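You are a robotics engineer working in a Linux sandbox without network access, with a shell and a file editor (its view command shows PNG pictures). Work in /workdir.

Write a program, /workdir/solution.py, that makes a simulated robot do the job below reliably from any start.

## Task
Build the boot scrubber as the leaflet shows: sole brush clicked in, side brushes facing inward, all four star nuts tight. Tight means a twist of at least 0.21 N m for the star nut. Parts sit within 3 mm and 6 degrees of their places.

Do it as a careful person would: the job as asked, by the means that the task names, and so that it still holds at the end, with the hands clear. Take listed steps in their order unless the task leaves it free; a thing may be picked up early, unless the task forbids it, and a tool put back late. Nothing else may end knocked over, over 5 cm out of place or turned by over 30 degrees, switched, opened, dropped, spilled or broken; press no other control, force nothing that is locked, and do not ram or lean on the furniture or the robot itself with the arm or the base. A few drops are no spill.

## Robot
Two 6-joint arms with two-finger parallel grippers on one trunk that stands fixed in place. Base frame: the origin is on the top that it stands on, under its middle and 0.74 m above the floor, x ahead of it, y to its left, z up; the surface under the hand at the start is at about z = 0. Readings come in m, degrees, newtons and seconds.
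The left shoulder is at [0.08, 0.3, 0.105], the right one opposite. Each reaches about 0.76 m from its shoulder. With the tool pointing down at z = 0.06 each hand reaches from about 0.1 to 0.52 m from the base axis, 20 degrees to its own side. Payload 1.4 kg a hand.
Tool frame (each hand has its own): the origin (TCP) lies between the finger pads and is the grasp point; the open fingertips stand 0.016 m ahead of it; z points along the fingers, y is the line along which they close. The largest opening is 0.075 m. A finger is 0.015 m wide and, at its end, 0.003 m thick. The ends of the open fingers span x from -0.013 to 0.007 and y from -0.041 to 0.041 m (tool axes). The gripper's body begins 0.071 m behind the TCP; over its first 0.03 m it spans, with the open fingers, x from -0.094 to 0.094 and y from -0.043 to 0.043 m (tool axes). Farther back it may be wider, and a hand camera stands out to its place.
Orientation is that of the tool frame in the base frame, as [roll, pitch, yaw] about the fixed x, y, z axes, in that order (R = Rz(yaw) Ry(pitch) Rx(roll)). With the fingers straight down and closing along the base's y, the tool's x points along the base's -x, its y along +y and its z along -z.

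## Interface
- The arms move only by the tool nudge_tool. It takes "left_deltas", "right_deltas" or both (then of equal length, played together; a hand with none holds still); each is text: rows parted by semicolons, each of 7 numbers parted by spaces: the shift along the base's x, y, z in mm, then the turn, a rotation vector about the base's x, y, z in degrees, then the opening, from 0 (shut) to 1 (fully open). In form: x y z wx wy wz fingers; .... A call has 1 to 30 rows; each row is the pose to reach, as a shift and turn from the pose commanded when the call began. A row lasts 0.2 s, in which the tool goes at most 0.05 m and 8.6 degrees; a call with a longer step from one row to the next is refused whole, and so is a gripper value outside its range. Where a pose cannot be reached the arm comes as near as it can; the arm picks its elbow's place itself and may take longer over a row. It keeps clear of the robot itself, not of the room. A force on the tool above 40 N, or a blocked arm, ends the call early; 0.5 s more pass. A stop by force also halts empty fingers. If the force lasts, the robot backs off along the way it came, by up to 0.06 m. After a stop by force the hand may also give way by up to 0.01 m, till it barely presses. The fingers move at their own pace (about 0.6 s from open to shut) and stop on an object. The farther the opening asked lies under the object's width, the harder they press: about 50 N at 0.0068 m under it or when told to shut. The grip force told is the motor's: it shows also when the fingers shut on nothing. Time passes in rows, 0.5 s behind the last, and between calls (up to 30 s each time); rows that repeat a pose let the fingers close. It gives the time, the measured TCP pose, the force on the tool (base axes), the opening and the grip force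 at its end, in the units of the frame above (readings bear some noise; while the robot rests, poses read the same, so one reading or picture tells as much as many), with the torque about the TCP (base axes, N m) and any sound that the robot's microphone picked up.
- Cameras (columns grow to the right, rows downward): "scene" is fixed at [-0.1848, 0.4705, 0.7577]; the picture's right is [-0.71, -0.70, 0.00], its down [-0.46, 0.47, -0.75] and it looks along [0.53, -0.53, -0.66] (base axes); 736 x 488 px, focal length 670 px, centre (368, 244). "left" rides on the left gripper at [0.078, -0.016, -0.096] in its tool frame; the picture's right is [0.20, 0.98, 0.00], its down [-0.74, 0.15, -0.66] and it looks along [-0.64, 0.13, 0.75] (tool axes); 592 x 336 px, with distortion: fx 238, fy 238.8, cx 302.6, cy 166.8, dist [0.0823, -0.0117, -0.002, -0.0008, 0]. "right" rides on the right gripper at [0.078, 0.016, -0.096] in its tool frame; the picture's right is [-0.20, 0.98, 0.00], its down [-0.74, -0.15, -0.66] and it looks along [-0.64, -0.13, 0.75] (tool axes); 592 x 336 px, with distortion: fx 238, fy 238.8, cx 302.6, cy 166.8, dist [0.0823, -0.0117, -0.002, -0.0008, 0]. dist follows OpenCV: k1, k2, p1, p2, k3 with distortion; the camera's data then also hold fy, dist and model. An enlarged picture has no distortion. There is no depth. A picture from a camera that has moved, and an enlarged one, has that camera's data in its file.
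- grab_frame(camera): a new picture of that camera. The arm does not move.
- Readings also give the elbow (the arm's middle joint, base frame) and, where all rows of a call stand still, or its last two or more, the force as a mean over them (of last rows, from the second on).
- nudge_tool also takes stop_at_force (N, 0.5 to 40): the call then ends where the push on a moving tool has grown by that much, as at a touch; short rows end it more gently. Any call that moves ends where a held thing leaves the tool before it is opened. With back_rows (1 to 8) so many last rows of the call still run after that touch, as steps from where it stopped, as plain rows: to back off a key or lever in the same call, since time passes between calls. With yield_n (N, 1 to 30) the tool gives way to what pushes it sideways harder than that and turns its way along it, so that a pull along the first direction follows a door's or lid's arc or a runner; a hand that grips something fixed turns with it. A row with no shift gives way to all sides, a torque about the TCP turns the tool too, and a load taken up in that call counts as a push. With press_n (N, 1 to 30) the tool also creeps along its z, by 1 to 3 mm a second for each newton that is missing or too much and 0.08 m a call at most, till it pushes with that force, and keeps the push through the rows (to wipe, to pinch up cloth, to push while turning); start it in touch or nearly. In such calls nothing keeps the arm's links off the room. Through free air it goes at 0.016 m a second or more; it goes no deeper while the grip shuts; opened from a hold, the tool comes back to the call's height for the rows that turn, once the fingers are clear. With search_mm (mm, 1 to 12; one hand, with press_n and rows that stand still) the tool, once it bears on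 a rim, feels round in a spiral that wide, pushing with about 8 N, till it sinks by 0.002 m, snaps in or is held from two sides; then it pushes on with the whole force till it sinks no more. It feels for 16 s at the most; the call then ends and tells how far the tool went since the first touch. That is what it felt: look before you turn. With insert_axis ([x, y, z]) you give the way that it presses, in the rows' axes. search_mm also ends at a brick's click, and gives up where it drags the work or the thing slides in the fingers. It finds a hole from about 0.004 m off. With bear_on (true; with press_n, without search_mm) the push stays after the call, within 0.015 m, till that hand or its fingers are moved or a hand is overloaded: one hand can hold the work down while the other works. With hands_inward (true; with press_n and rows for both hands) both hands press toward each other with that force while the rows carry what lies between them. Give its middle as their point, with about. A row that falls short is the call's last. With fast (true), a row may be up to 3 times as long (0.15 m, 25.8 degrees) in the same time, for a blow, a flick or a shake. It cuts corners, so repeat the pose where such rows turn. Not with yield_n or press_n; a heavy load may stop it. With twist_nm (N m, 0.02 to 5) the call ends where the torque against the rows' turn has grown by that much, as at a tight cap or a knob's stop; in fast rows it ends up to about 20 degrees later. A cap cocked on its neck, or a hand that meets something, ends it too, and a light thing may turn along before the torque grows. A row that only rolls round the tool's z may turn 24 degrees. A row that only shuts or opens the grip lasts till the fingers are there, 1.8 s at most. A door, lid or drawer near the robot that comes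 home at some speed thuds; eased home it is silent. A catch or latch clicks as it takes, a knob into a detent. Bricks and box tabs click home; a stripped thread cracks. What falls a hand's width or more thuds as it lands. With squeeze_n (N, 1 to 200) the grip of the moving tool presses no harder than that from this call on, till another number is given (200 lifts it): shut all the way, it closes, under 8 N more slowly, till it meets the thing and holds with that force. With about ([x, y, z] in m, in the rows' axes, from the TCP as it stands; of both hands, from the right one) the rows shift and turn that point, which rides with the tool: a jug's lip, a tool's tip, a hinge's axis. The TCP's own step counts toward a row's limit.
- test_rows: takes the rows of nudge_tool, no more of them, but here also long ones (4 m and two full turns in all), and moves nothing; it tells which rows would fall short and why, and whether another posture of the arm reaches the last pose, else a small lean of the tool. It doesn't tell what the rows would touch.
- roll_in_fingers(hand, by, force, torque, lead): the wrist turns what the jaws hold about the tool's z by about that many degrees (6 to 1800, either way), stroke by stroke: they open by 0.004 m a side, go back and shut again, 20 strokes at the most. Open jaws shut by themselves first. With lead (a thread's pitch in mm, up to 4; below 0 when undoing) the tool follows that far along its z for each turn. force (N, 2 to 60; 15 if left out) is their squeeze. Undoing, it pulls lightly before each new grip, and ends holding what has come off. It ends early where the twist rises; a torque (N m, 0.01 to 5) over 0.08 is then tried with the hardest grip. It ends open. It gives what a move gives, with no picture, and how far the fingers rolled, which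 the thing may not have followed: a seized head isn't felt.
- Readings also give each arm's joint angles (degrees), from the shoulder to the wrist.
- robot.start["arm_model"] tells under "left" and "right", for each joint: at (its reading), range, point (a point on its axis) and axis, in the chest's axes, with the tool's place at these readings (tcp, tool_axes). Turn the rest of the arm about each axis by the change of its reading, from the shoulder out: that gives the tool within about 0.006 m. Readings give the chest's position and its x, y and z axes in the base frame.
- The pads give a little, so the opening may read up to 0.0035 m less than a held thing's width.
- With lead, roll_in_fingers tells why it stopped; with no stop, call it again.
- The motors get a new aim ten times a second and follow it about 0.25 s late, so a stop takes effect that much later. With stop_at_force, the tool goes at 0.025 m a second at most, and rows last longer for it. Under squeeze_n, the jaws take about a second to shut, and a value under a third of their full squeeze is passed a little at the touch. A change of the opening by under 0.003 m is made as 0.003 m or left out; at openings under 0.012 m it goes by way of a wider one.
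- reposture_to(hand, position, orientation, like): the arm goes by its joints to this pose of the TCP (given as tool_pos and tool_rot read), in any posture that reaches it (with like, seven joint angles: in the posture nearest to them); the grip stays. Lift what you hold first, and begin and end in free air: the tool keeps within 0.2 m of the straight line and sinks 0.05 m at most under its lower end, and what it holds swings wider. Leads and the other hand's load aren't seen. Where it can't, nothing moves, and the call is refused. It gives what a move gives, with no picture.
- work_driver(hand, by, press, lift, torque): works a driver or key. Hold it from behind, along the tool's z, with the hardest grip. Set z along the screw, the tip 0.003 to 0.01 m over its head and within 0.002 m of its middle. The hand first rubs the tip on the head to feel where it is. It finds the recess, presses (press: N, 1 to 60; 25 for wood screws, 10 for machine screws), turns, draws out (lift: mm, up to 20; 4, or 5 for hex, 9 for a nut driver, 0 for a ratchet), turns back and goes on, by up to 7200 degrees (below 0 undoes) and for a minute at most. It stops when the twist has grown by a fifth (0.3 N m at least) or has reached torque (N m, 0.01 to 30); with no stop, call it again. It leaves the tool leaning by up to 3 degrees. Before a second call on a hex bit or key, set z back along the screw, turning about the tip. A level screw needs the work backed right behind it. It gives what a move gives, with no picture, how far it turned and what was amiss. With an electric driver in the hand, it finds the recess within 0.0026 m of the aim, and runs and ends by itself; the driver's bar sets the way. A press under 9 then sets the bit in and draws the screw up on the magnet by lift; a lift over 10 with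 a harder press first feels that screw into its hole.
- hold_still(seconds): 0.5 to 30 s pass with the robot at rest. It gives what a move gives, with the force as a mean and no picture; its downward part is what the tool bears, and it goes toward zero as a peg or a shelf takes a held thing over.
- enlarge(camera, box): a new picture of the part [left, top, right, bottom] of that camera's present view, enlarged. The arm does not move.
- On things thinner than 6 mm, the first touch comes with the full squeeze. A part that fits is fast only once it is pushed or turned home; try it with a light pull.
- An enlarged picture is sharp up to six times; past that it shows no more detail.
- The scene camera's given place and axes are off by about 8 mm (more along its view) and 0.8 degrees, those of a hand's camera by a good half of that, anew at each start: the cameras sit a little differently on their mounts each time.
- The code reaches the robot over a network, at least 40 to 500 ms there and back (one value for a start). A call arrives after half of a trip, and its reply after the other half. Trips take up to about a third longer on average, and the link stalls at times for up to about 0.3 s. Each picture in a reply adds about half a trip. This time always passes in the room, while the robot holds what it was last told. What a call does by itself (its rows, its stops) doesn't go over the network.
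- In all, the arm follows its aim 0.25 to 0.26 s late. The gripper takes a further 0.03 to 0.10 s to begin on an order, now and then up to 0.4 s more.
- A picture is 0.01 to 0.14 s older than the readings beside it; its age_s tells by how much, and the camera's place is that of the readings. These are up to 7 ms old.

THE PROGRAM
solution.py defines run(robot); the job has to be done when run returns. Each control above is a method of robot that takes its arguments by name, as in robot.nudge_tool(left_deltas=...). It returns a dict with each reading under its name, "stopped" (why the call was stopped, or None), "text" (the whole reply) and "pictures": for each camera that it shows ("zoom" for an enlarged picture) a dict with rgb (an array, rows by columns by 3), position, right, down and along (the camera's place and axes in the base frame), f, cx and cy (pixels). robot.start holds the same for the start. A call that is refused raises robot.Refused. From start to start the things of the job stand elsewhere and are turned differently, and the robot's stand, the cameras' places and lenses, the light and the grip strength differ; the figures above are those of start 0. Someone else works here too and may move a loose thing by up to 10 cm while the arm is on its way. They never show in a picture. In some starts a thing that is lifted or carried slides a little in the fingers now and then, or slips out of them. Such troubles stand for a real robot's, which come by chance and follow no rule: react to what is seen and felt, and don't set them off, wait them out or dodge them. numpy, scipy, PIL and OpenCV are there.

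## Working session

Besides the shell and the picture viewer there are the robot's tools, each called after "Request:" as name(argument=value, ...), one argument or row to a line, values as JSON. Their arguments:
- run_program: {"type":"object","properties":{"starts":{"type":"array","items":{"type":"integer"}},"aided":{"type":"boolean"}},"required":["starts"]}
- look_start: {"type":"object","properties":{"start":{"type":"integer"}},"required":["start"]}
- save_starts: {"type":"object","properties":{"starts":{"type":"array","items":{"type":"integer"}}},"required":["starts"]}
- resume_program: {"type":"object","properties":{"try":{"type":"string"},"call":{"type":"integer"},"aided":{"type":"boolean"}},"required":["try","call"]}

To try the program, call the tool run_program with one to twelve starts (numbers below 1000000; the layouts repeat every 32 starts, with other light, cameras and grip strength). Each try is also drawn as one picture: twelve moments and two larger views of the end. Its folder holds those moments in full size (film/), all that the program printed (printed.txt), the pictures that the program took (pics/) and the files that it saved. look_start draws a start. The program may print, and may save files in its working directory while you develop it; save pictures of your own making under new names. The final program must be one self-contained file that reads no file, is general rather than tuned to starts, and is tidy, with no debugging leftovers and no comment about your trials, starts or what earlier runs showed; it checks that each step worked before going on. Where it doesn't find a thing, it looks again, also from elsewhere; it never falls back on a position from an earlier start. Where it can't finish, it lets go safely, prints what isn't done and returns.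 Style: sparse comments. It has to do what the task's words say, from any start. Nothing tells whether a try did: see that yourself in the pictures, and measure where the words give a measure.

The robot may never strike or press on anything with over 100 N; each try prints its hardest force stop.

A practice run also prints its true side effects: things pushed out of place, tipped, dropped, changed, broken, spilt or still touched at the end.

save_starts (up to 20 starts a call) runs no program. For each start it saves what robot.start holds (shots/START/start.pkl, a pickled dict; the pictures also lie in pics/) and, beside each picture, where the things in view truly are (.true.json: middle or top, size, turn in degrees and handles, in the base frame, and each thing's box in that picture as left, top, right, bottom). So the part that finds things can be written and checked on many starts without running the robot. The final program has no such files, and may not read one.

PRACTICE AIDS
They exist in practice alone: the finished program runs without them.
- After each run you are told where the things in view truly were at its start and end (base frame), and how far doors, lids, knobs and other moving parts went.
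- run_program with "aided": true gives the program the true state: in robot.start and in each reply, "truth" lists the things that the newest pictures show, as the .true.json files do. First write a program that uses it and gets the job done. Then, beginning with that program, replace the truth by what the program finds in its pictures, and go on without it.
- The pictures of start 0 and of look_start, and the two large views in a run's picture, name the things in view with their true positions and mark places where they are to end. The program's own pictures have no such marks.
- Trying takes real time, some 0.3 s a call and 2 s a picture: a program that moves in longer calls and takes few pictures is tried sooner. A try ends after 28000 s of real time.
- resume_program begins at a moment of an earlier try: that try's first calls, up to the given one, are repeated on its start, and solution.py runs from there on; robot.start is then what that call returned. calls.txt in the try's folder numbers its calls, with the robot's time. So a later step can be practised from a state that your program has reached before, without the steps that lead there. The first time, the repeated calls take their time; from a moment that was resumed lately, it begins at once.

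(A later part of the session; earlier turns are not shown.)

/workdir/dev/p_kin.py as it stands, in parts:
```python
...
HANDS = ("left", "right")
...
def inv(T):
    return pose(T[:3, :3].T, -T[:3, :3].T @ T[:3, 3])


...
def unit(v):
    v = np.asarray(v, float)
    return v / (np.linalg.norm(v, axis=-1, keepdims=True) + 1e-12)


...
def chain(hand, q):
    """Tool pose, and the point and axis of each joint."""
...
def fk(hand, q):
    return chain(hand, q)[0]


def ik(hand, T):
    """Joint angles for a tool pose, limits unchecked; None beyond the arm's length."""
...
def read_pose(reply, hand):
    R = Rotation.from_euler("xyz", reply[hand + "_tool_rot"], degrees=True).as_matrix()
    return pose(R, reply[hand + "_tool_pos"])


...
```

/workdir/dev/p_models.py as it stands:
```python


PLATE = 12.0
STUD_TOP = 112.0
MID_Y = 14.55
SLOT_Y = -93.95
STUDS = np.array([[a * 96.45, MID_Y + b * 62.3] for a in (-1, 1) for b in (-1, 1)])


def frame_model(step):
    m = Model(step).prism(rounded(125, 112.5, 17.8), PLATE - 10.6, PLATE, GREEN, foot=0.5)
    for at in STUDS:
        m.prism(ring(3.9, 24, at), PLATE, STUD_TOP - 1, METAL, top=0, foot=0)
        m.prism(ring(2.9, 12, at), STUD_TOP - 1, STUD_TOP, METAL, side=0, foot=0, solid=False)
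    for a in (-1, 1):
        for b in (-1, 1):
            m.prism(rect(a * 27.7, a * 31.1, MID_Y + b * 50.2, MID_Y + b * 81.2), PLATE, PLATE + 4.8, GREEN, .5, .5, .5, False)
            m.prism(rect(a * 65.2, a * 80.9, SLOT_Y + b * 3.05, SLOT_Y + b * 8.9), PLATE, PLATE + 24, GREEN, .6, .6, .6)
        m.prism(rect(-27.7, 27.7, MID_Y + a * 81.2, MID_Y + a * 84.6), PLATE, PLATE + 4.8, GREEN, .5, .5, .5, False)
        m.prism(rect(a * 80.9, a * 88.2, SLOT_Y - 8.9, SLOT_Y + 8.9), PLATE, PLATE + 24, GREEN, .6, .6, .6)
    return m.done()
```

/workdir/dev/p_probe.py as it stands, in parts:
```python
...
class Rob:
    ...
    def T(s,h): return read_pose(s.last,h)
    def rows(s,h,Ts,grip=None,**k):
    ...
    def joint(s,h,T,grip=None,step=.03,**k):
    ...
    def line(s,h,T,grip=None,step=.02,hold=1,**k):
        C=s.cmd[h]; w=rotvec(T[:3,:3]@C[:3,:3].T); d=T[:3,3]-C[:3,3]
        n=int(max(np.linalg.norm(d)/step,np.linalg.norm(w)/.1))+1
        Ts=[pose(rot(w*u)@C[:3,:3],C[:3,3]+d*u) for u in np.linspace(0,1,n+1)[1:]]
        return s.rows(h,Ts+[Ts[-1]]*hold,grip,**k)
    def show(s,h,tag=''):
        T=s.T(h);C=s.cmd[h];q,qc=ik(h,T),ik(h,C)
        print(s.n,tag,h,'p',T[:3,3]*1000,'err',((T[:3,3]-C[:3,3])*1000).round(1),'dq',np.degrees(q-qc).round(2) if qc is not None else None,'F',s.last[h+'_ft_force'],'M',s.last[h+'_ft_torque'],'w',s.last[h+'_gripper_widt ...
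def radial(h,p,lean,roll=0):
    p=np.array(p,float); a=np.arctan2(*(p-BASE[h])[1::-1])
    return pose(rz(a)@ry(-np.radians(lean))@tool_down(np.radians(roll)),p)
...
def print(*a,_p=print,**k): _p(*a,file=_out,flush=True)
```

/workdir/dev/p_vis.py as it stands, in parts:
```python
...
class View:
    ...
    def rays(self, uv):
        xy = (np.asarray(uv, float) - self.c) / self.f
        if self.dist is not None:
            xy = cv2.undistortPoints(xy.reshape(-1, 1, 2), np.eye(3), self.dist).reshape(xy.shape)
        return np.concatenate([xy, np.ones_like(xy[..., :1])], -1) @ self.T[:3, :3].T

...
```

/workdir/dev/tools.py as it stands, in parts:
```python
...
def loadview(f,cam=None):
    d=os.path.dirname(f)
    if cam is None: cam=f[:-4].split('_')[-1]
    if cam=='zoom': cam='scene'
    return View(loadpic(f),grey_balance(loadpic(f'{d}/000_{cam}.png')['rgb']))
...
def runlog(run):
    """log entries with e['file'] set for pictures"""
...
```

View /workdir/start0/pics/000_scene.png

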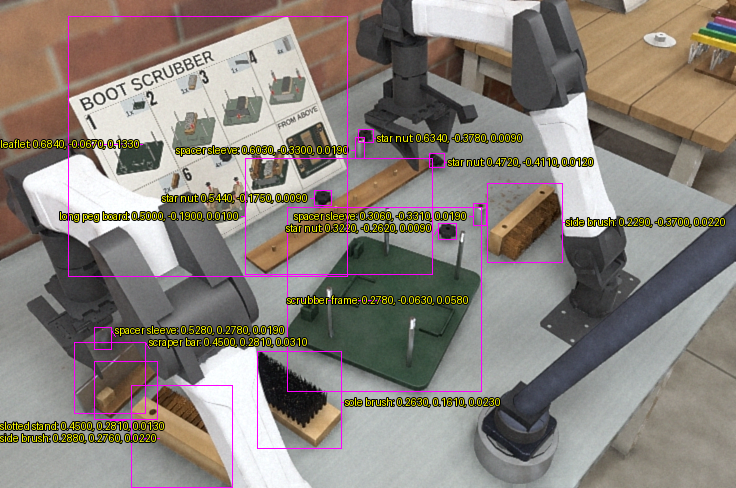

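```bash
cd /workdir; cat dev/layouts.py; ls dev/v runs; python3 -c "
import json
d=json.load(open('shots/2/pics/000_scene.true.json'))
for k,v in d.items():
    if k!='things': print(k,v)
for t in d['things']: print(t)
"
```

```text
import json,numpy as np,cv2,pickle
def things(s):
    return json.load(open(f'/workdir/shots/{s}/pics/000_scene.true.json'))['things']
if __name__=='__main__':
  tiles=[]
  for s in range(32):
    im=np.full((250,400,3),255,np.uint8)
    def P(x,y): return (int(200-y*320),int(235-x*320))
    for t in things(s):
        c=np.array(t['centre'][:2]);a=np.radians(t['yaw']);R=np.array([[np.cos(a),-np.sin(a)],[np.sin(a),np.cos(a)]])
        h=np.array(t['size'][:2])/2
        col={'scrubber frame':(0,120,0),'side brush':(0,120,220),'scraper bar':(120,120,120),'spacer sleeve':(255,0,0),'sole brush':(0,0,0),'star nut':(0,0,255)}.get(t['name'],(150,200,200))
        if t['name'] in('spacer sleeve','star nut'):
            cv2.circle(im,P(*c),int(h[0]*320),col,-1 if t['tilt']<5 else 1)
            if t['tilt']>5 or t['foot_top_z'][0]>0.003: cv2.circle(im,P(*c),9,col,1)
        else:
            pts=np.array([P(*(c+R@(h*k))) for k in ([1,1],[1,-1],[-1,-1],[-1,1])])
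            cv2.polylines(im,[pts],True,col,1)
            cv2.line(im,P(*c),P(*(c+R@np.array([h[0],0]))),col,1)
    for y in(.3,-.3): cv2.circle(im,P(.06,y),10,(0,0,0),1)
    cv2.putText(im,str(s),(5,15),0,.5,(0,0,0))
    cv2.rectangle(im,(0,0),(399,249),(0,0,0))
    tiles.append(im)
  for k in range(2):
    cv2.imwrite(f'/workdir/dev/v/lay{k}.png',np.vstack([np.hstack(tiles[k*16+i*4:k*16+i*4+4]) for i in range(4)]))
  for k in range(2):
    T=[cv2.resize(pickle.load(open(f'/workdir/shots/{s}/start.pkl','rb'))['pictures']['scene']['rgb'][:,:,::-1],(460,305),interpolation=cv2.INTER_AREA) for s in range(k*16,k*16+16)]
    cv2.imwrite(f'/workdir/dev/v/sc{k}.png',np.vstack([np.hstack(T[i*4:i*4+4]) for i in range(4)]))
  for s in range(32):
    T=things(s)
    print(s,len(T),[(t['name'],t['centre'],t['tilt']) for t in T if (t['tilt']>3 or (t['foot_top_z'][0]>0.002 and t['name']!='scraper bar'))])
  import collections
  print(collections.Counter((t['name'],tuple(t['size'])) for s in range(32) for t in things(s)))
dev/v:
a.png
b.png
lay0.png
lay1.png
sc0.png
sc1.png

runs:
002_start1
004_start0
005_start0
006_start0
007_start13
007_start16
007_start18
007_start21
008_start10
008_start13
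008_start21
008_start3
009_start10
009_start3
010_start3
011_start2
time_s 0.0
{'name': 'scrubber frame', 'centre': [0.218, 0.091, 0.058], 'size': [0.25, 0.225, 0.115], 'yaw': 4.0, 'tilt': 0, 'foot_top_z': [0.0, 0.115], 'box': [332, 232, 439, 349]}
{'name': 'side brush', 'centre': [0.273, 0.45, 0.022], 'size': [0.052, 0.176, 0.044], 'yaw': 124.0, 'tilt': 1, 'foot_top_z': [0.0, 0.044], 'box': [192, 214, 246, 295]}
{'name': 'side brush', 'centre': [0.198, -0.17, 0.022], 'size': [0.052, 0.176, 0.044], 'yaw': -168.0, 'tilt': 1, 'foot_top_z': [0.0, 0.044], 'box': [462, 284, 549, 322]}
{'name': 'scraper bar', 'centre': [0.466, 0.326, 0.031], 'size': [0.16, 0.005, 0.045], 'yaw': -92.0, 'tilt': 0, 'foot_top_z': [0.009, 0.054], 'box': [248, 166, 321, 181]}
{'name': 'spacer sleeve', 'centre': [0.357, -0.097, 0.019], 'size': [0.018, 0.018, 0.038], 'yaw': -156.0, 'tilt': 0, 'foot_top_z': [0.0, 0.038], 'box': [468, 224, 478, 237]}
{'name': 'spacer sleeve', 'centre': [0.427, 0.177, 0.019], 'size': [0.018, 0.018, 0.038], 'yaw': -84.0, 'tilt': 0, 'foot_top_z': [0.0, 0.038], 'box': [346, 188, 355, 201]}
{'name': 'spacer sleeve', 'centre': [0.38, -0.014, 0.019], 'size': [0.018, 0.018, 0.038], 'yaw': -60.0, 'tilt': 0, 'foot_top_z': [0.0, 0.038], 'box': [431, 213, 440, 225]}
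{'name': 'spacer sleeve', 'centre': [0.521, -0.22, 0.028], 'size': [0.018, 0.018, 0.038], 'yaw': -109.0, 'tilt': 0, 'foot_top_z': [0.009, 0.047], 'box': [524, 155, 536, 168]}
{'name': 'sole brush', 'centre': [0.252, 0.313, 0.023], 'size': [0.054, 0.16, 0.046], 'yaw': -79.0, 'tilt': 0, 'foot_top_z': [0.0, 0.046], 'box': [282, 232, 301, 306]}
{'name': 'star nut', 'centre': [0.478, 0.0, 0.018], 'size': [0.03, 0.03, 0.018], 'yaw': -38.0, 'tilt': 0, 'foot_top_z': [0.009, 0.027], 'box': [423, 169, 438, 183]}
{'name': 'star nut', 'centre': [0.463, -0.295, 0.009], 'size': [0.03, 0.03, 0.018], 'yaw': 3.0, 'tilt': 0, 'foot_top_z': [0.0, 0.018], 'box': [562, 183, 569, 197]}
{'name': 'star nut', 'centre': [0.558, 0.023, 0.009], 'size': [0.03, 0.03, 0.018], 'yaw': 36.0, 'tilt': 0, 'foot_top_z': [0.0, 0.018], 'box': [414, 137, 428, 151]}
{'name': 'star nut', 'centre': [0.408, -0.259, 0.009], 'size': [0.03, 0.03, 0.018], 'yaw': 2.0, 'tilt': 0, 'foot_top_z': [0.0, 0.018], 'box': [538, 205, 553, 220]}
{'name': 'slotted stand', 'centre': [0.466, 0.326, 0.013], 'size': [0.13, 0.06, 0.025], 'yaw': -92.0, 'tilt': 0, 'foot_top_z': [0.0, 0.025], 'box': [280, 166, 314, 193]}
{'name': 'long peg board', 'centre': [0.5, -0.04, 0.01], 'size': [0.42, 0.055, 0.02], 'yaw': -90.0, 'tilt': 0, 'foot_top_z': [0.0, 0.02], 'box': [355, 155, 541, 186]}
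{'name': 'leaflet', 'centre': [0.701, 0.198, 0.133], 'size': [0.42, 0.193, 0.265], 'yaw': -90.0, 'tilt': 0, 'foot_top_z': [0.0, 0.265], 'box': [241, 0, 449, 127]}
```

```bash
cd /workdir; cat dev/x5.py; cat dev/t8.py; ls runs/011_start2/pics | head -50; cat dev/mont.py; cat dev/dims.py
```

```text
def run(robot):
    R=Rob(robot);h='right'
    c=robot.start['pictures']['scene'];Rc=np.array([c['right'],c['down'],c['along']])
    def zoom(P,half):
        q=Rc@(np.array(P)-c['position']);u=np.array([c['cx'],c['cy']])+c['f']*q[:2]/q[2];hh=half*c['f']/q[2]
        R.call('enlarge',camera='scene',box=[int(max(0,u[0]-hh*1.5)),int(max(0,u[1]-hh)),int(min(736,u[0]+hh*1.5)),int(min(488,u[1]+hh))])
    R.joint('left',pose(rz(1.0)@tool_down(0,.4),[.2,.5,.2]))
    for roll,g in ((0,1),(90,1),(90,0),(0,0)):
        T=pose(tool_down(0,np.pi/2)@rz(np.radians(roll)),[.5,-.2,.3])
        R.joint(h,T,grip=g);R.line(h,T,hold=3);zoom(apply(T,[-.02,0,-.11]),.16)
        if roll==0: R.call('grab_frame',camera=h)
    R.joint('left',pose(rz(1.0)@tool_down(0,.4),[.2,.5,.2]),grip=.4);R.call('grab_frame',camera='left')
exec(open('/workdir/dev/tools.py').read())
L=runlog('011_start2');ims=[]
for e in L:
    if e['name']!='enlarge': continue
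    v=loadview(e['file']);T=read_pose(e['state'],'right')
    # resample onto the tool plane that faces the camera
    d=T[:3,:3].T@unit(v.T[:3,3]-T[:3,3]);ax=1 if abs(d[0])>abs(d[1]) else 0
    a,z=np.meshgrid(np.arange(-130,130,.6),np.arange(40,-270,-.6));P=np.zeros(a.shape+(3,));P[...,ax]=a/1000;P[...,2]=z/1000
    if ax==1: P[...,0]=-.03
    im=np.clip(255*(sample(v.rgb[:,:,::-1].copy(),v.project(apply(T,P)))/255.)**.6,0,255).astype(np.uint8).copy()
    for k in range(-120,130,20): u=int((k+130)/.6);cv2.line(im,(u,0),(u,8),(0,0,255));cv2.putText(im,str(k),(u-10,20),0,.3,(0,0,255))
    for k in range(20,-270,-20): u=int((40-k)/.6);cv2.putText(im,str(k),(0,u+3),0,.3,(0,0,255));[cv2.circle(im,(int((j+130)/.6),u),1,(0,0,255)) for j in range(-100,130,20)]
    print('xy'[ax],d);ims.append(im)
save('a',ims,4)
000_left.json
000_left.png
000_right.json
000_right.png
000_scene.json
000_scene.png
005_zoom.json
005_zoom.png
006_right.json
006_right.png
010_zoom.json
010_zoom.png
013_zoom.json
013_zoom.png
018_zoom.json
018_zoom.png
019_right.json
019_right.png
021_left.json
021_left.png
import sys,cv2,numpy as np
# usage: mont.py out cols width files...
out,cols,w=sys.argv[1],int(sys.argv[2]),int(sys.argv[3])
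ims=[]
for f in sys.argv[4:]:
    im=cv2.imread(f); im=cv2.resize(im,(w,int(round(im.shape[0]*w/im.shape[1]))),interpolation=cv2.INTER_AREA if w<im.shape[1] else cv2.INTER_CUBIC)
    cv2.putText(im,f.split('/')[-1][:-4],(3,12),0,.45,(0,255,255),1); ims.append(im)
while len(ims)%cols: ims.append(np.zeros_like(ims[-1]))
rows=[]
for i in range(0,len(ims),cols):
    h=max(x.shape[0] for x in ims[i:i+cols])
    rows.append(np.hstack([np.pad(x,((0,h-x.shape[0]),(0,0),(0,0))) for x in ims[i:i+cols]]))
cv2.imwrite('/workdir/dev/v/'+out+'.png',np.vstack(rows))
# joint fit of model dimensions; groups = list of (list of (view, Tcam_from_world), pose)
def dimfit(build,D,free,groups,reaches,sig=3.0,psig=(.02,.02,.02,.05,.05,.05),hides=lambda v:()):
    D=dict(D);D0=dict(D);poses=[g[1].copy() for g in groups]
    for reach in reaches:
        counts=[];orig=Model._edge
        def rec(self,a,b,*r):
            k=len(self.rows);orig(self,a,b,*r);counts.append(len(self.rows)-k)
        Model._edge=rec;m=build(D);dP=[]
        for k in free:
            it=iter(counts)
            def fixed(self,a,b,n1,n2,smooth,stuff,weight):
                n=next(it)
                for u in (np.arange(n)+.5)/n: self.rows.append([*(a+(b-a)*u)/1000,*unit(b-a),*n1,*n2,smooth,stuff,weight])
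            Model._edge=fixed;dP.append((build({**D,k:D[k]+.01}).P-m.P)/.01)
        Model._edge=orig
        N=len(free)+6*len(groups);Js=[];rs=[];ws=[];ss=[]
        for gi,((V,_),F) in enumerate(zip(groups,poses)):
            for v in V:
                M=inv(v.T)@F;px=int(np.clip(reach*v.f[0]/np.linalg.norm(M[:3,3]),3,40))
                e=match_edges(v,m,M,px,hides(v))
                if e is None: continue
                idx=edge_profiles(v,m,M,px,hides(v))['i']
                f=lambda M,P:((v.pixels(apply(M,P))-e['uv'])*e['out']).sum(1)
                r=f(M,e['P']);J=np.zeros((len(r),N))
                for j in range(len(free)): J[:,j]=(f(M,e['P']+dP[j][idx]*.01)-r)/.01
                for j in range(6): J[:,len(free)+6*gi+j]=(f(M@twist(np.eye(6)[j]*1e-5),e['P'])-r)/1e-5
                Js.append(J);rs.append(r);ws.append(e['worth']*e['weight']);ss.append(np.full(len(r),max(.35*px,.9)))
        J,r,w0,s=np.vstack(Js),np.concatenate(rs),np.concatenate(ws),np.concatenate(ss)
        H0=np.diag(np.r_[np.full(len(free),sig),np.tile(psig,len(groups))]**-2.);dx=np.zeros(N)
        for sh in(2,1.4,1,.8,.7):
            w=w0/(1+((r+J@dx)/(s*sh))**2)**2/(1.5*s)**2;H=H0+(J.T*w)@J;dx=-np.linalg.solve(H,(J.T*w)@r)
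        for j,k in enumerate(free): D[k]+=dx[j]
        poses=[F@twist(dx[len(free)+6*i:][:6]) for i,F in enumerate(poses)]
    sd=np.sqrt(np.diag(np.linalg.inv(H)))
    print(', '.join('%s=%.2f(%.2f)'%(k,D[k],sd[j]) for j,k in enumerate(free)))
    return D,poses
```

View /workdir/dev/v/a.png

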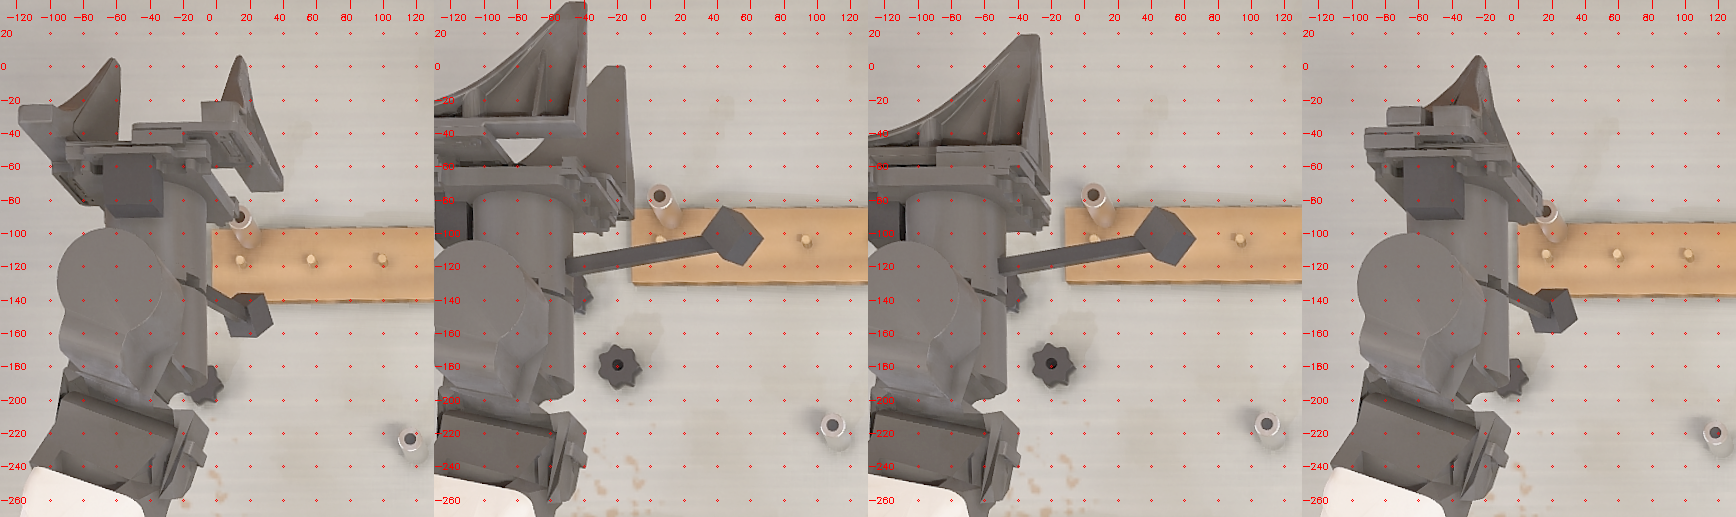

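View /workdir/dev/v/lay0.png

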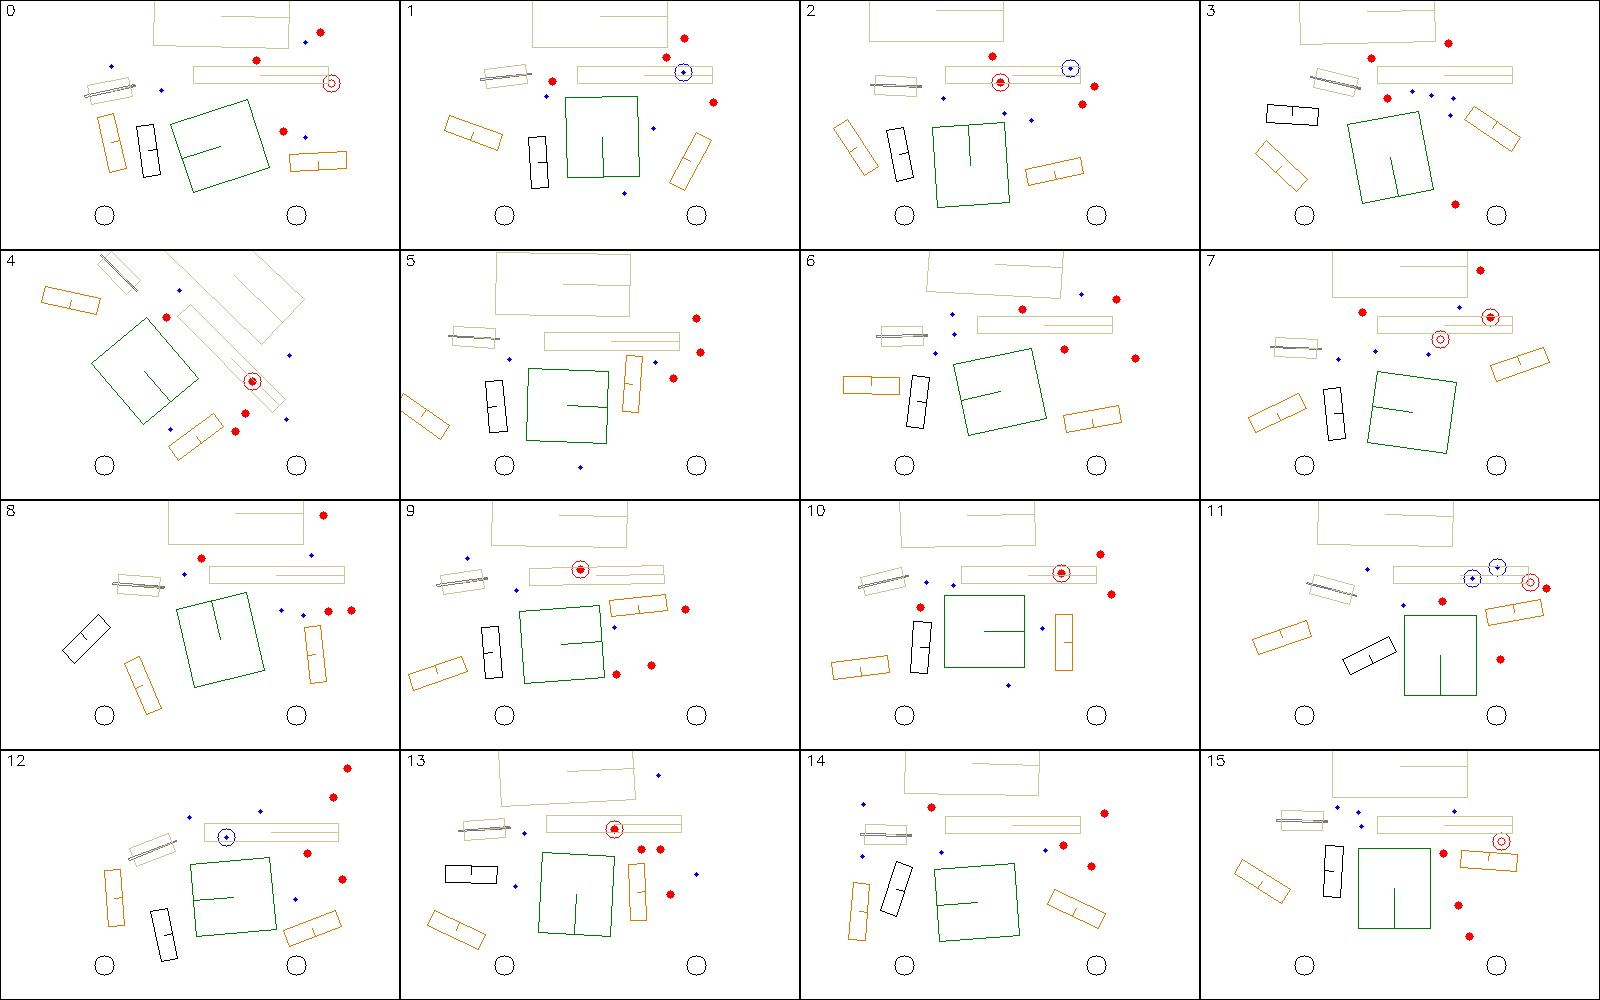

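```bash
cd /workdir; python3 dev/mont.py b 2 888 runs/011_start2/pics/000_left.png runs/011_start2/pics/021_left.png runs/011_start2/pics/006_right.png runs/011_start2/pics/019_right.png
```

```text
(no output)
```

View /workdir/dev/v/b.png

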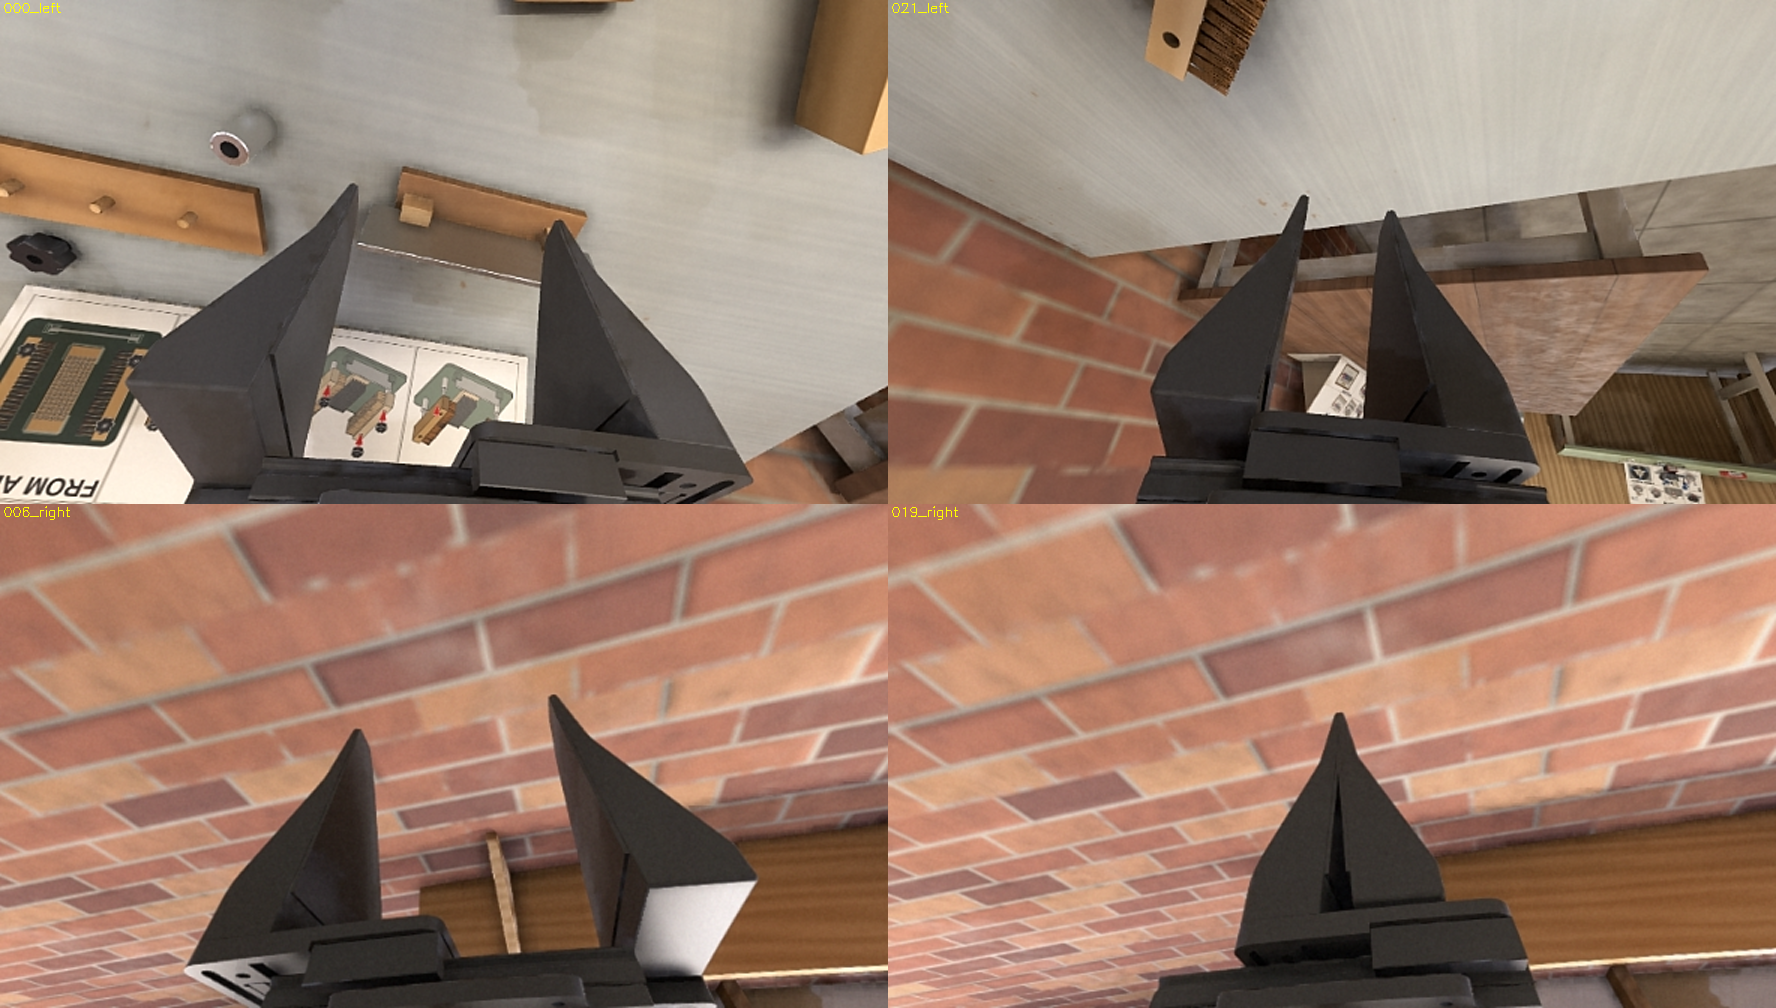

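```bash
cd /workdir; cat > dev/t9.py <<'E'
exec(open('/workdir/dev/tools.py').read())
L=runlog('011_start2')
st=pickle.load(open('shots/2/start.pkl','rb'))
def vw(f,h,state):
    v=loadview(f);v.T=inv(read_pose(state,h))@v.T;return v,state[h+'_gripper_width']
E={os.path.basename(e['file']):e for e in L if 'file' in e}
A=vw('runs/011_start2/pics/000_left.png','left',st);B=vw(E['021_left.png']['file'],'left',E['021_left.png']['state'])
C=vw(E['006_right.png']['file'],'right',E['006_right.png']['state']);D=vw(E['019_right.png']['file'],'right',E['019_right.png']['state'])
print(A[1],B[1],C[1],D[1]);print(A[0].T,C[0].T)
def tri(name,s,a,ua,b,ub):
    M=[];r=[]
    for (v,w),u in((a,ua),(b,ub)):
        d=unit(v.rays((np.array([u[0]%888,u[1]%504])+.5)/1.5-.5));o=v.T[:3,3]-[0,s*w/2,0];P=np.eye(3)-np.outer(d,d);M.append(P);r.append(P@o)
    p=np.linalg.lstsq(np.vstack(M),np.concatenate(r),rcond=None)[0];print(name,(p*[1,s,1]*1000).round(1))
tri('L- tip',-1,A,(354,185),B,(1305,196));tri('L- shoulder',-1,A,(128,380),B,(1151,390));tri('L- inner',-1,A,(250,388),B,(1258,400));tri('L- hump',-1,A,(155,343),B,(1166,356))
tri('L+ tip',1,A,(558,221),B,(1391,212));tri('L+ shoulder',1,A,(730,446),B,(1526,435));tri('L+ hump',1,A,(700,385),B,(1505,378));tri('L+ corner',1,A,(752,480),B,(1540,468))
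tri('R- tip',-1,C,(358,730),D,(1338,714));tri('R+ tip',1,C,(553,696),D,(1340,714));tri('R- corner',-1,C,(185,968),D,(1235,950));tri('R- hump',-1,C,(232,885),D,(1257,862))
E
python3 dev/t9.py
```

```text
0.075 0.0301 0.075 0.0
[[ 0.202 -0.738 -0.644  0.079]
 [ 0.979  0.153  0.132 -0.017]
 [ 0.001 -0.658  0.753 -0.096]
 [ 0.     0.     0.     1.   ]] [[-0.202 -0.738 -0.644  0.078]
 [ 0.979 -0.152 -0.133  0.016]
 [ 0.001 -0.658  0.753 -0.095]
 [ 0.     0.     0.     1.   ]]
L- tip [ 9.1 -0.5 11. ]
L- shoulder [  8.2  22.4 -61.5]
L- inner [  9.3   2.8 -62.2]
L- hump [  8.7  22.3 -54.6]
L+ tip [ 1.   5.7 22.9]
L+ shoulder [ -1.1  30.4 -58.9]
L+ hump [  1.3  29.1 -45.5]
L+ corner [  0.5  29.5 -66.2]
R- tip [ 0.2  0.8 18.3]
R+ tip [ 1.   0.1 17.2]
R- corner [  1.   22.3 -63.9]
R- hump [  1.9  21.  -44.6]
```

```bash
cd /workdir; cat > dev/t10.py <<'E'
exec(open('/workdir/dev/tools.py').read())
for run in('008_start3','008_start10','008_start21','009_start3','010_start3'):
  L=pickle.load(open(f'runs/{run}/log.pkl','rb'))
  for h in HANDS:
    X=[];Y=[]
    for e in L:
        if e['name']!='nudge_tool' or h+'_deltas' not in e['args']: continue
        r=e['reply'];T=read_pose(r,h);q=ik(h,T);qc=ik(h,e['cmd'][h]);_,P,A=chain(h,q)
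        F=np.array(r[h+'_ft_force']);M=np.array(r[h+'_ft_torque'])
        X.append(qc-q);Y.append([A[j]@(M+np.cross(T[:3,3]-P[j],F)) for j in range(6)])
    if len(X)<8: continue
    X,Y=np.array(X),np.array(Y)
    print(run,h,len(X),'K',np.array([np.polyfit(X[:,j],Y[:,j],1)[0] for j in range(6)]).round(1),'c',np.array([np.polyfit(X[:,j],Y[:,j],1)[1] for j in range(6)]).round(2),'corr',np.array([np.corrcoef(X[:,j],Y[:,j])[0,1] for j in range(6)]).round(2),'mean dq',np.degrees(X.mean(0)).round(2))
print(L[-1]['reply']['text'])
E
python3 dev/t10.py
```

```text
008_start3 left 22 K [-11.8   4.5 -25.   -9.7  -3.1  -0.6] c [ 0.05 -0.   -0.06 -0.02 -0.02 -0.  ] corr [-0.53  0.21 -0.58 -0.37 -0.27 -0.1 ] mean dq [ 0.29  0.03 -0.09 -0.04 -0.15  0.39]
008_start3 right 23 K [-14.3   8.6 -39.6  -2.7  -2.   -3.3] c [-0.01 -0.   -0.11 -0.11  0.   -0.  ] corr [-0.42  0.34 -0.78 -0.07 -0.26 -0.28] mean dq [-0.02 -0.1   0.06 -0.06  0.03  0.13]
008_start10 left 22 K [ -4.6   2.3 -36.2  12.6  -1.5  -3.4] c [-0.06  0.06 -0.    0.03 -0.04  0.  ] corr [-0.13  0.12 -0.7   0.36 -0.18 -0.33] mean dq [ 0.05 -0.14 -0.15  0.06 -0.06  0.16]
008_start10 right 22 K [-12.1   2.8 -26.1   1.2   3.2  -4.9] c [-0.08  0.1   0.15  0.01 -0.02  0.  ] corr [-0.46  0.13 -0.43  0.03  0.31 -0.53] mean dq [-0.2  -0.4   0.26 -0.12  0.05 -0.03]
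008_start21 left 22 K [  1.4  11.  -35.6  -4.7   3.6  -1.2] c [-0.03  0.04  0.07  0.07 -0.01  0.  ] corr [ 0.05  0.52 -0.85 -0.2   0.3  -0.17] mean dq [ 0.05 -0.03 -0.06  0.01 -0.01  0.3 ]
008_start21 right 23 K [-10.5   6.2 -25.8  12.1   1.8  -4.5] c [-0.02  0.06 -0.05  0.01 -0.    0.01] corr [-0.32  0.28 -0.54  0.28  0.21 -0.58] mean dq [ 0.05 -0.07 -0.17  0.01 -0.09  0.21]
009_start3 right 17 K [-19.4 -17.3 -32.6 -10.6  -5.5  -4.9] c [-0.02  0.03  0.07  0.02 -0.01  0.  ] corr [-0.48 -0.81 -0.7  -0.43 -0.47 -0.59] mean dq [-0.02 -0.08 -0.05 -0.11 -0.05 -0.03]
010_start3 right 59 K [ -6.2  -9.1 -40.7   5.3  -3.3   0.2] c [-0.   -0.09 -0.08 -0.05 -0.01 -0.01] corr [-0.15 -0.3  -0.6   0.18 -0.31  0.04] mean dq [-0.04 -0.05  0.14 -0.25  0.02  0.01]
time_s: 106.7
left_tool_pos: [0.3979, 0.2942, 0.1221]
left_tool_rot: [-179.3, -0.5, -179.9]
left_ft_force: [-0.5, -0.5, -0.5]
left_ft_torque: [0.01, 0.0, 0.01]
left_gripper_width: 0.0749
left_finger_force: 0.0
left_joint angles: [0.6, 25.2, 0.0, 74.4, 80.9, 89.3, 0.7]
left_elbow: [0.1921, 0.299, 0.344]
right_tool_pos: [0.3288, -0.1993, 0.1499]
right_tool_rot: [-173.4, 18.4, -138.5]
right_ft_force: [1.0, 0.0, 1.3]
right_ft_torque: [0.0, 0.08, 0.01]
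right_gripper_width: 0.0749
right_finger_force: 0.0
right_joint angles: [23.6, -5.4, 0.0, 104.0, 61.9, 90.7, -17.0]
right_elbow: [0.0561, -0.3021, 0.3682]
right joints allow a turn about the tool's z of: [140.0, -100.0]
chest position: [0.0001, 0.0001, 0.105]
chest axes: [[1.0, 0.0, 0.0], [0.0, 1.0, 0.0], [0.0, 0.0, 1.0]]
```

```bash
cd /workdir; cat > dev/x6.py <<'E'
def run(robot):
    R=Rob(robot);h='right'
    for p,lean,roll in(((.25,-.42),0,0),((.25,-.45),25,0),((.38,-.45),20,70)):
        T=lambda z:radial(h,[*p,z],lean,roll)
        R.joint(h,T(.1),grip=0);R.line(h,T(.04));R.show(h,'above')
        for z in(.03,.02,.01,0,-.01,-.02,-.03,-.045,-.06):
            r=R.line(h,T(z),step=.005,hold=2);R.show(h,'z%.3f'%z)
            if r['stopped']: break
        R.line(h,T(-.03));q=ik(h,R.cmd[h])
        for j in(0,3,4,5):
            for s in(1,-1):
                R.rows(h,[fk(h,q+np.eye(6)[j]*s*.035)]*3);R.show(h,'j%d'%j)
        R.line(h,T(.03));R.show(h,'up')
        r=R.line(h,T(.03),hold=20,press_n=10,insert_axis=[0,0,-1]);R.show(h,'press');print(r['text'][-600:])
        R.line(h,T(.03),hold=3);R.show(h,'same')
        R.line(h,T(.07),hold=3);R.show(h,'+40');R.cmd[h]=R.T(h)
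        r=R.line(h,T(0),stop_at_force=5);R.show(h,'touch');print(r['stopped'])
        R.line(h,T(.1),hold=3);R.show(h,'up');R.cmd[h]=R.T(h)
E
cat dev/p_kin.py dev/p_probe.py dev/x6.py > solution.py
```

```text
(no output)
```

Request:
run_program(
  starts=[5],
)

```text
start 5: the program ran to its end; ended at 143 s after 73 calls; force stops 6, the hardest at 55 N; side effects: none; picture: runs/012_start5/film.png
truly, at the start (base frame, m): scrubber frame middle [0.248, 0.101, 0.058], turned -92.0 degrees; side brush middle [0.215, 0.557, 0.022], turned -35.0 degrees; side brush middle [0.315, -0.102, 0.022], turned 86.0 degrees; scraper bar middle [0.461, 0.394, 0.031], turned -93.0 degrees; spacer sleeve middle [0.393, 0.284, 0.019], turned -145.0 degrees; spacer sleeve middle [0.056, 0.06, 0.019], turned -167.0 degrees; spacer sleeve middle [0.382, -0.172, 0.019], turned -101.0 degrees; sole brush middle [0.245, 0.324, 0.023], turned 95.0 degrees; star nut middle [0.519, -0.302, 0.009], turned 40.0 degrees; star nut middle [0.333, -0.231, 0.009], turned -74.0 degrees; star nut middle [0.413, -0.314, 0.009], turned 96.0 degrees; slotted stand middle [0.461, 0.394, 0.013], turned -93.0 degrees; leaflet middle [0.626, 0.115, 0.133], turned -91.0 degrees; long peg board middle [0.449, -0.037, 0.01], turned -90.0 degrees
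truly, at the end (base frame, m): scrubber frame middle [0.248, 0.101, 0.058], turned -92.0 degrees; side brush middle [0.215, 0.557, 0.022], turned -35.0 degrees; side brush middle [0.315, -0.102, 0.022], turned 86.0 degrees; scraper bar middle [0.461, 0.394, 0.031], turned -93.0 degrees; spacer sleeve middle [0.446, -0.001, 0.028], turned 68.0 degrees; spacer sleeve middle [0.393, 0.284, 0.019], turned -145.0 degrees; spacer sleeve middle [0.056, 0.06, 0.019], turned -167.0 degrees; spacer sleeve middle [0.382, -0.172, 0.019], turned -101.0 degrees; sole brush middle [0.245, 0.324, 0.023], turned 95.0 degrees; star nut middle [0.519, -0.302, 0.009], turned 40.0 degrees; star nut middle [0.59, -0.205, 0.009], turned -98.0 degrees; star nut middle [0.333, -0.231, 0.009], turned -74.0 degrees; star nut middle [0.413, -0.314, 0.009], turned 96.0 degrees; slotted stand middle [0.461, 0.394, 0.013], turned -93.0 degrees; leaflet middle [0.626, 0.115, 0.133], turned -91.0 degrees; long peg board middle [0.449, -0.037, 0.01], turned -90.0 degrees
```

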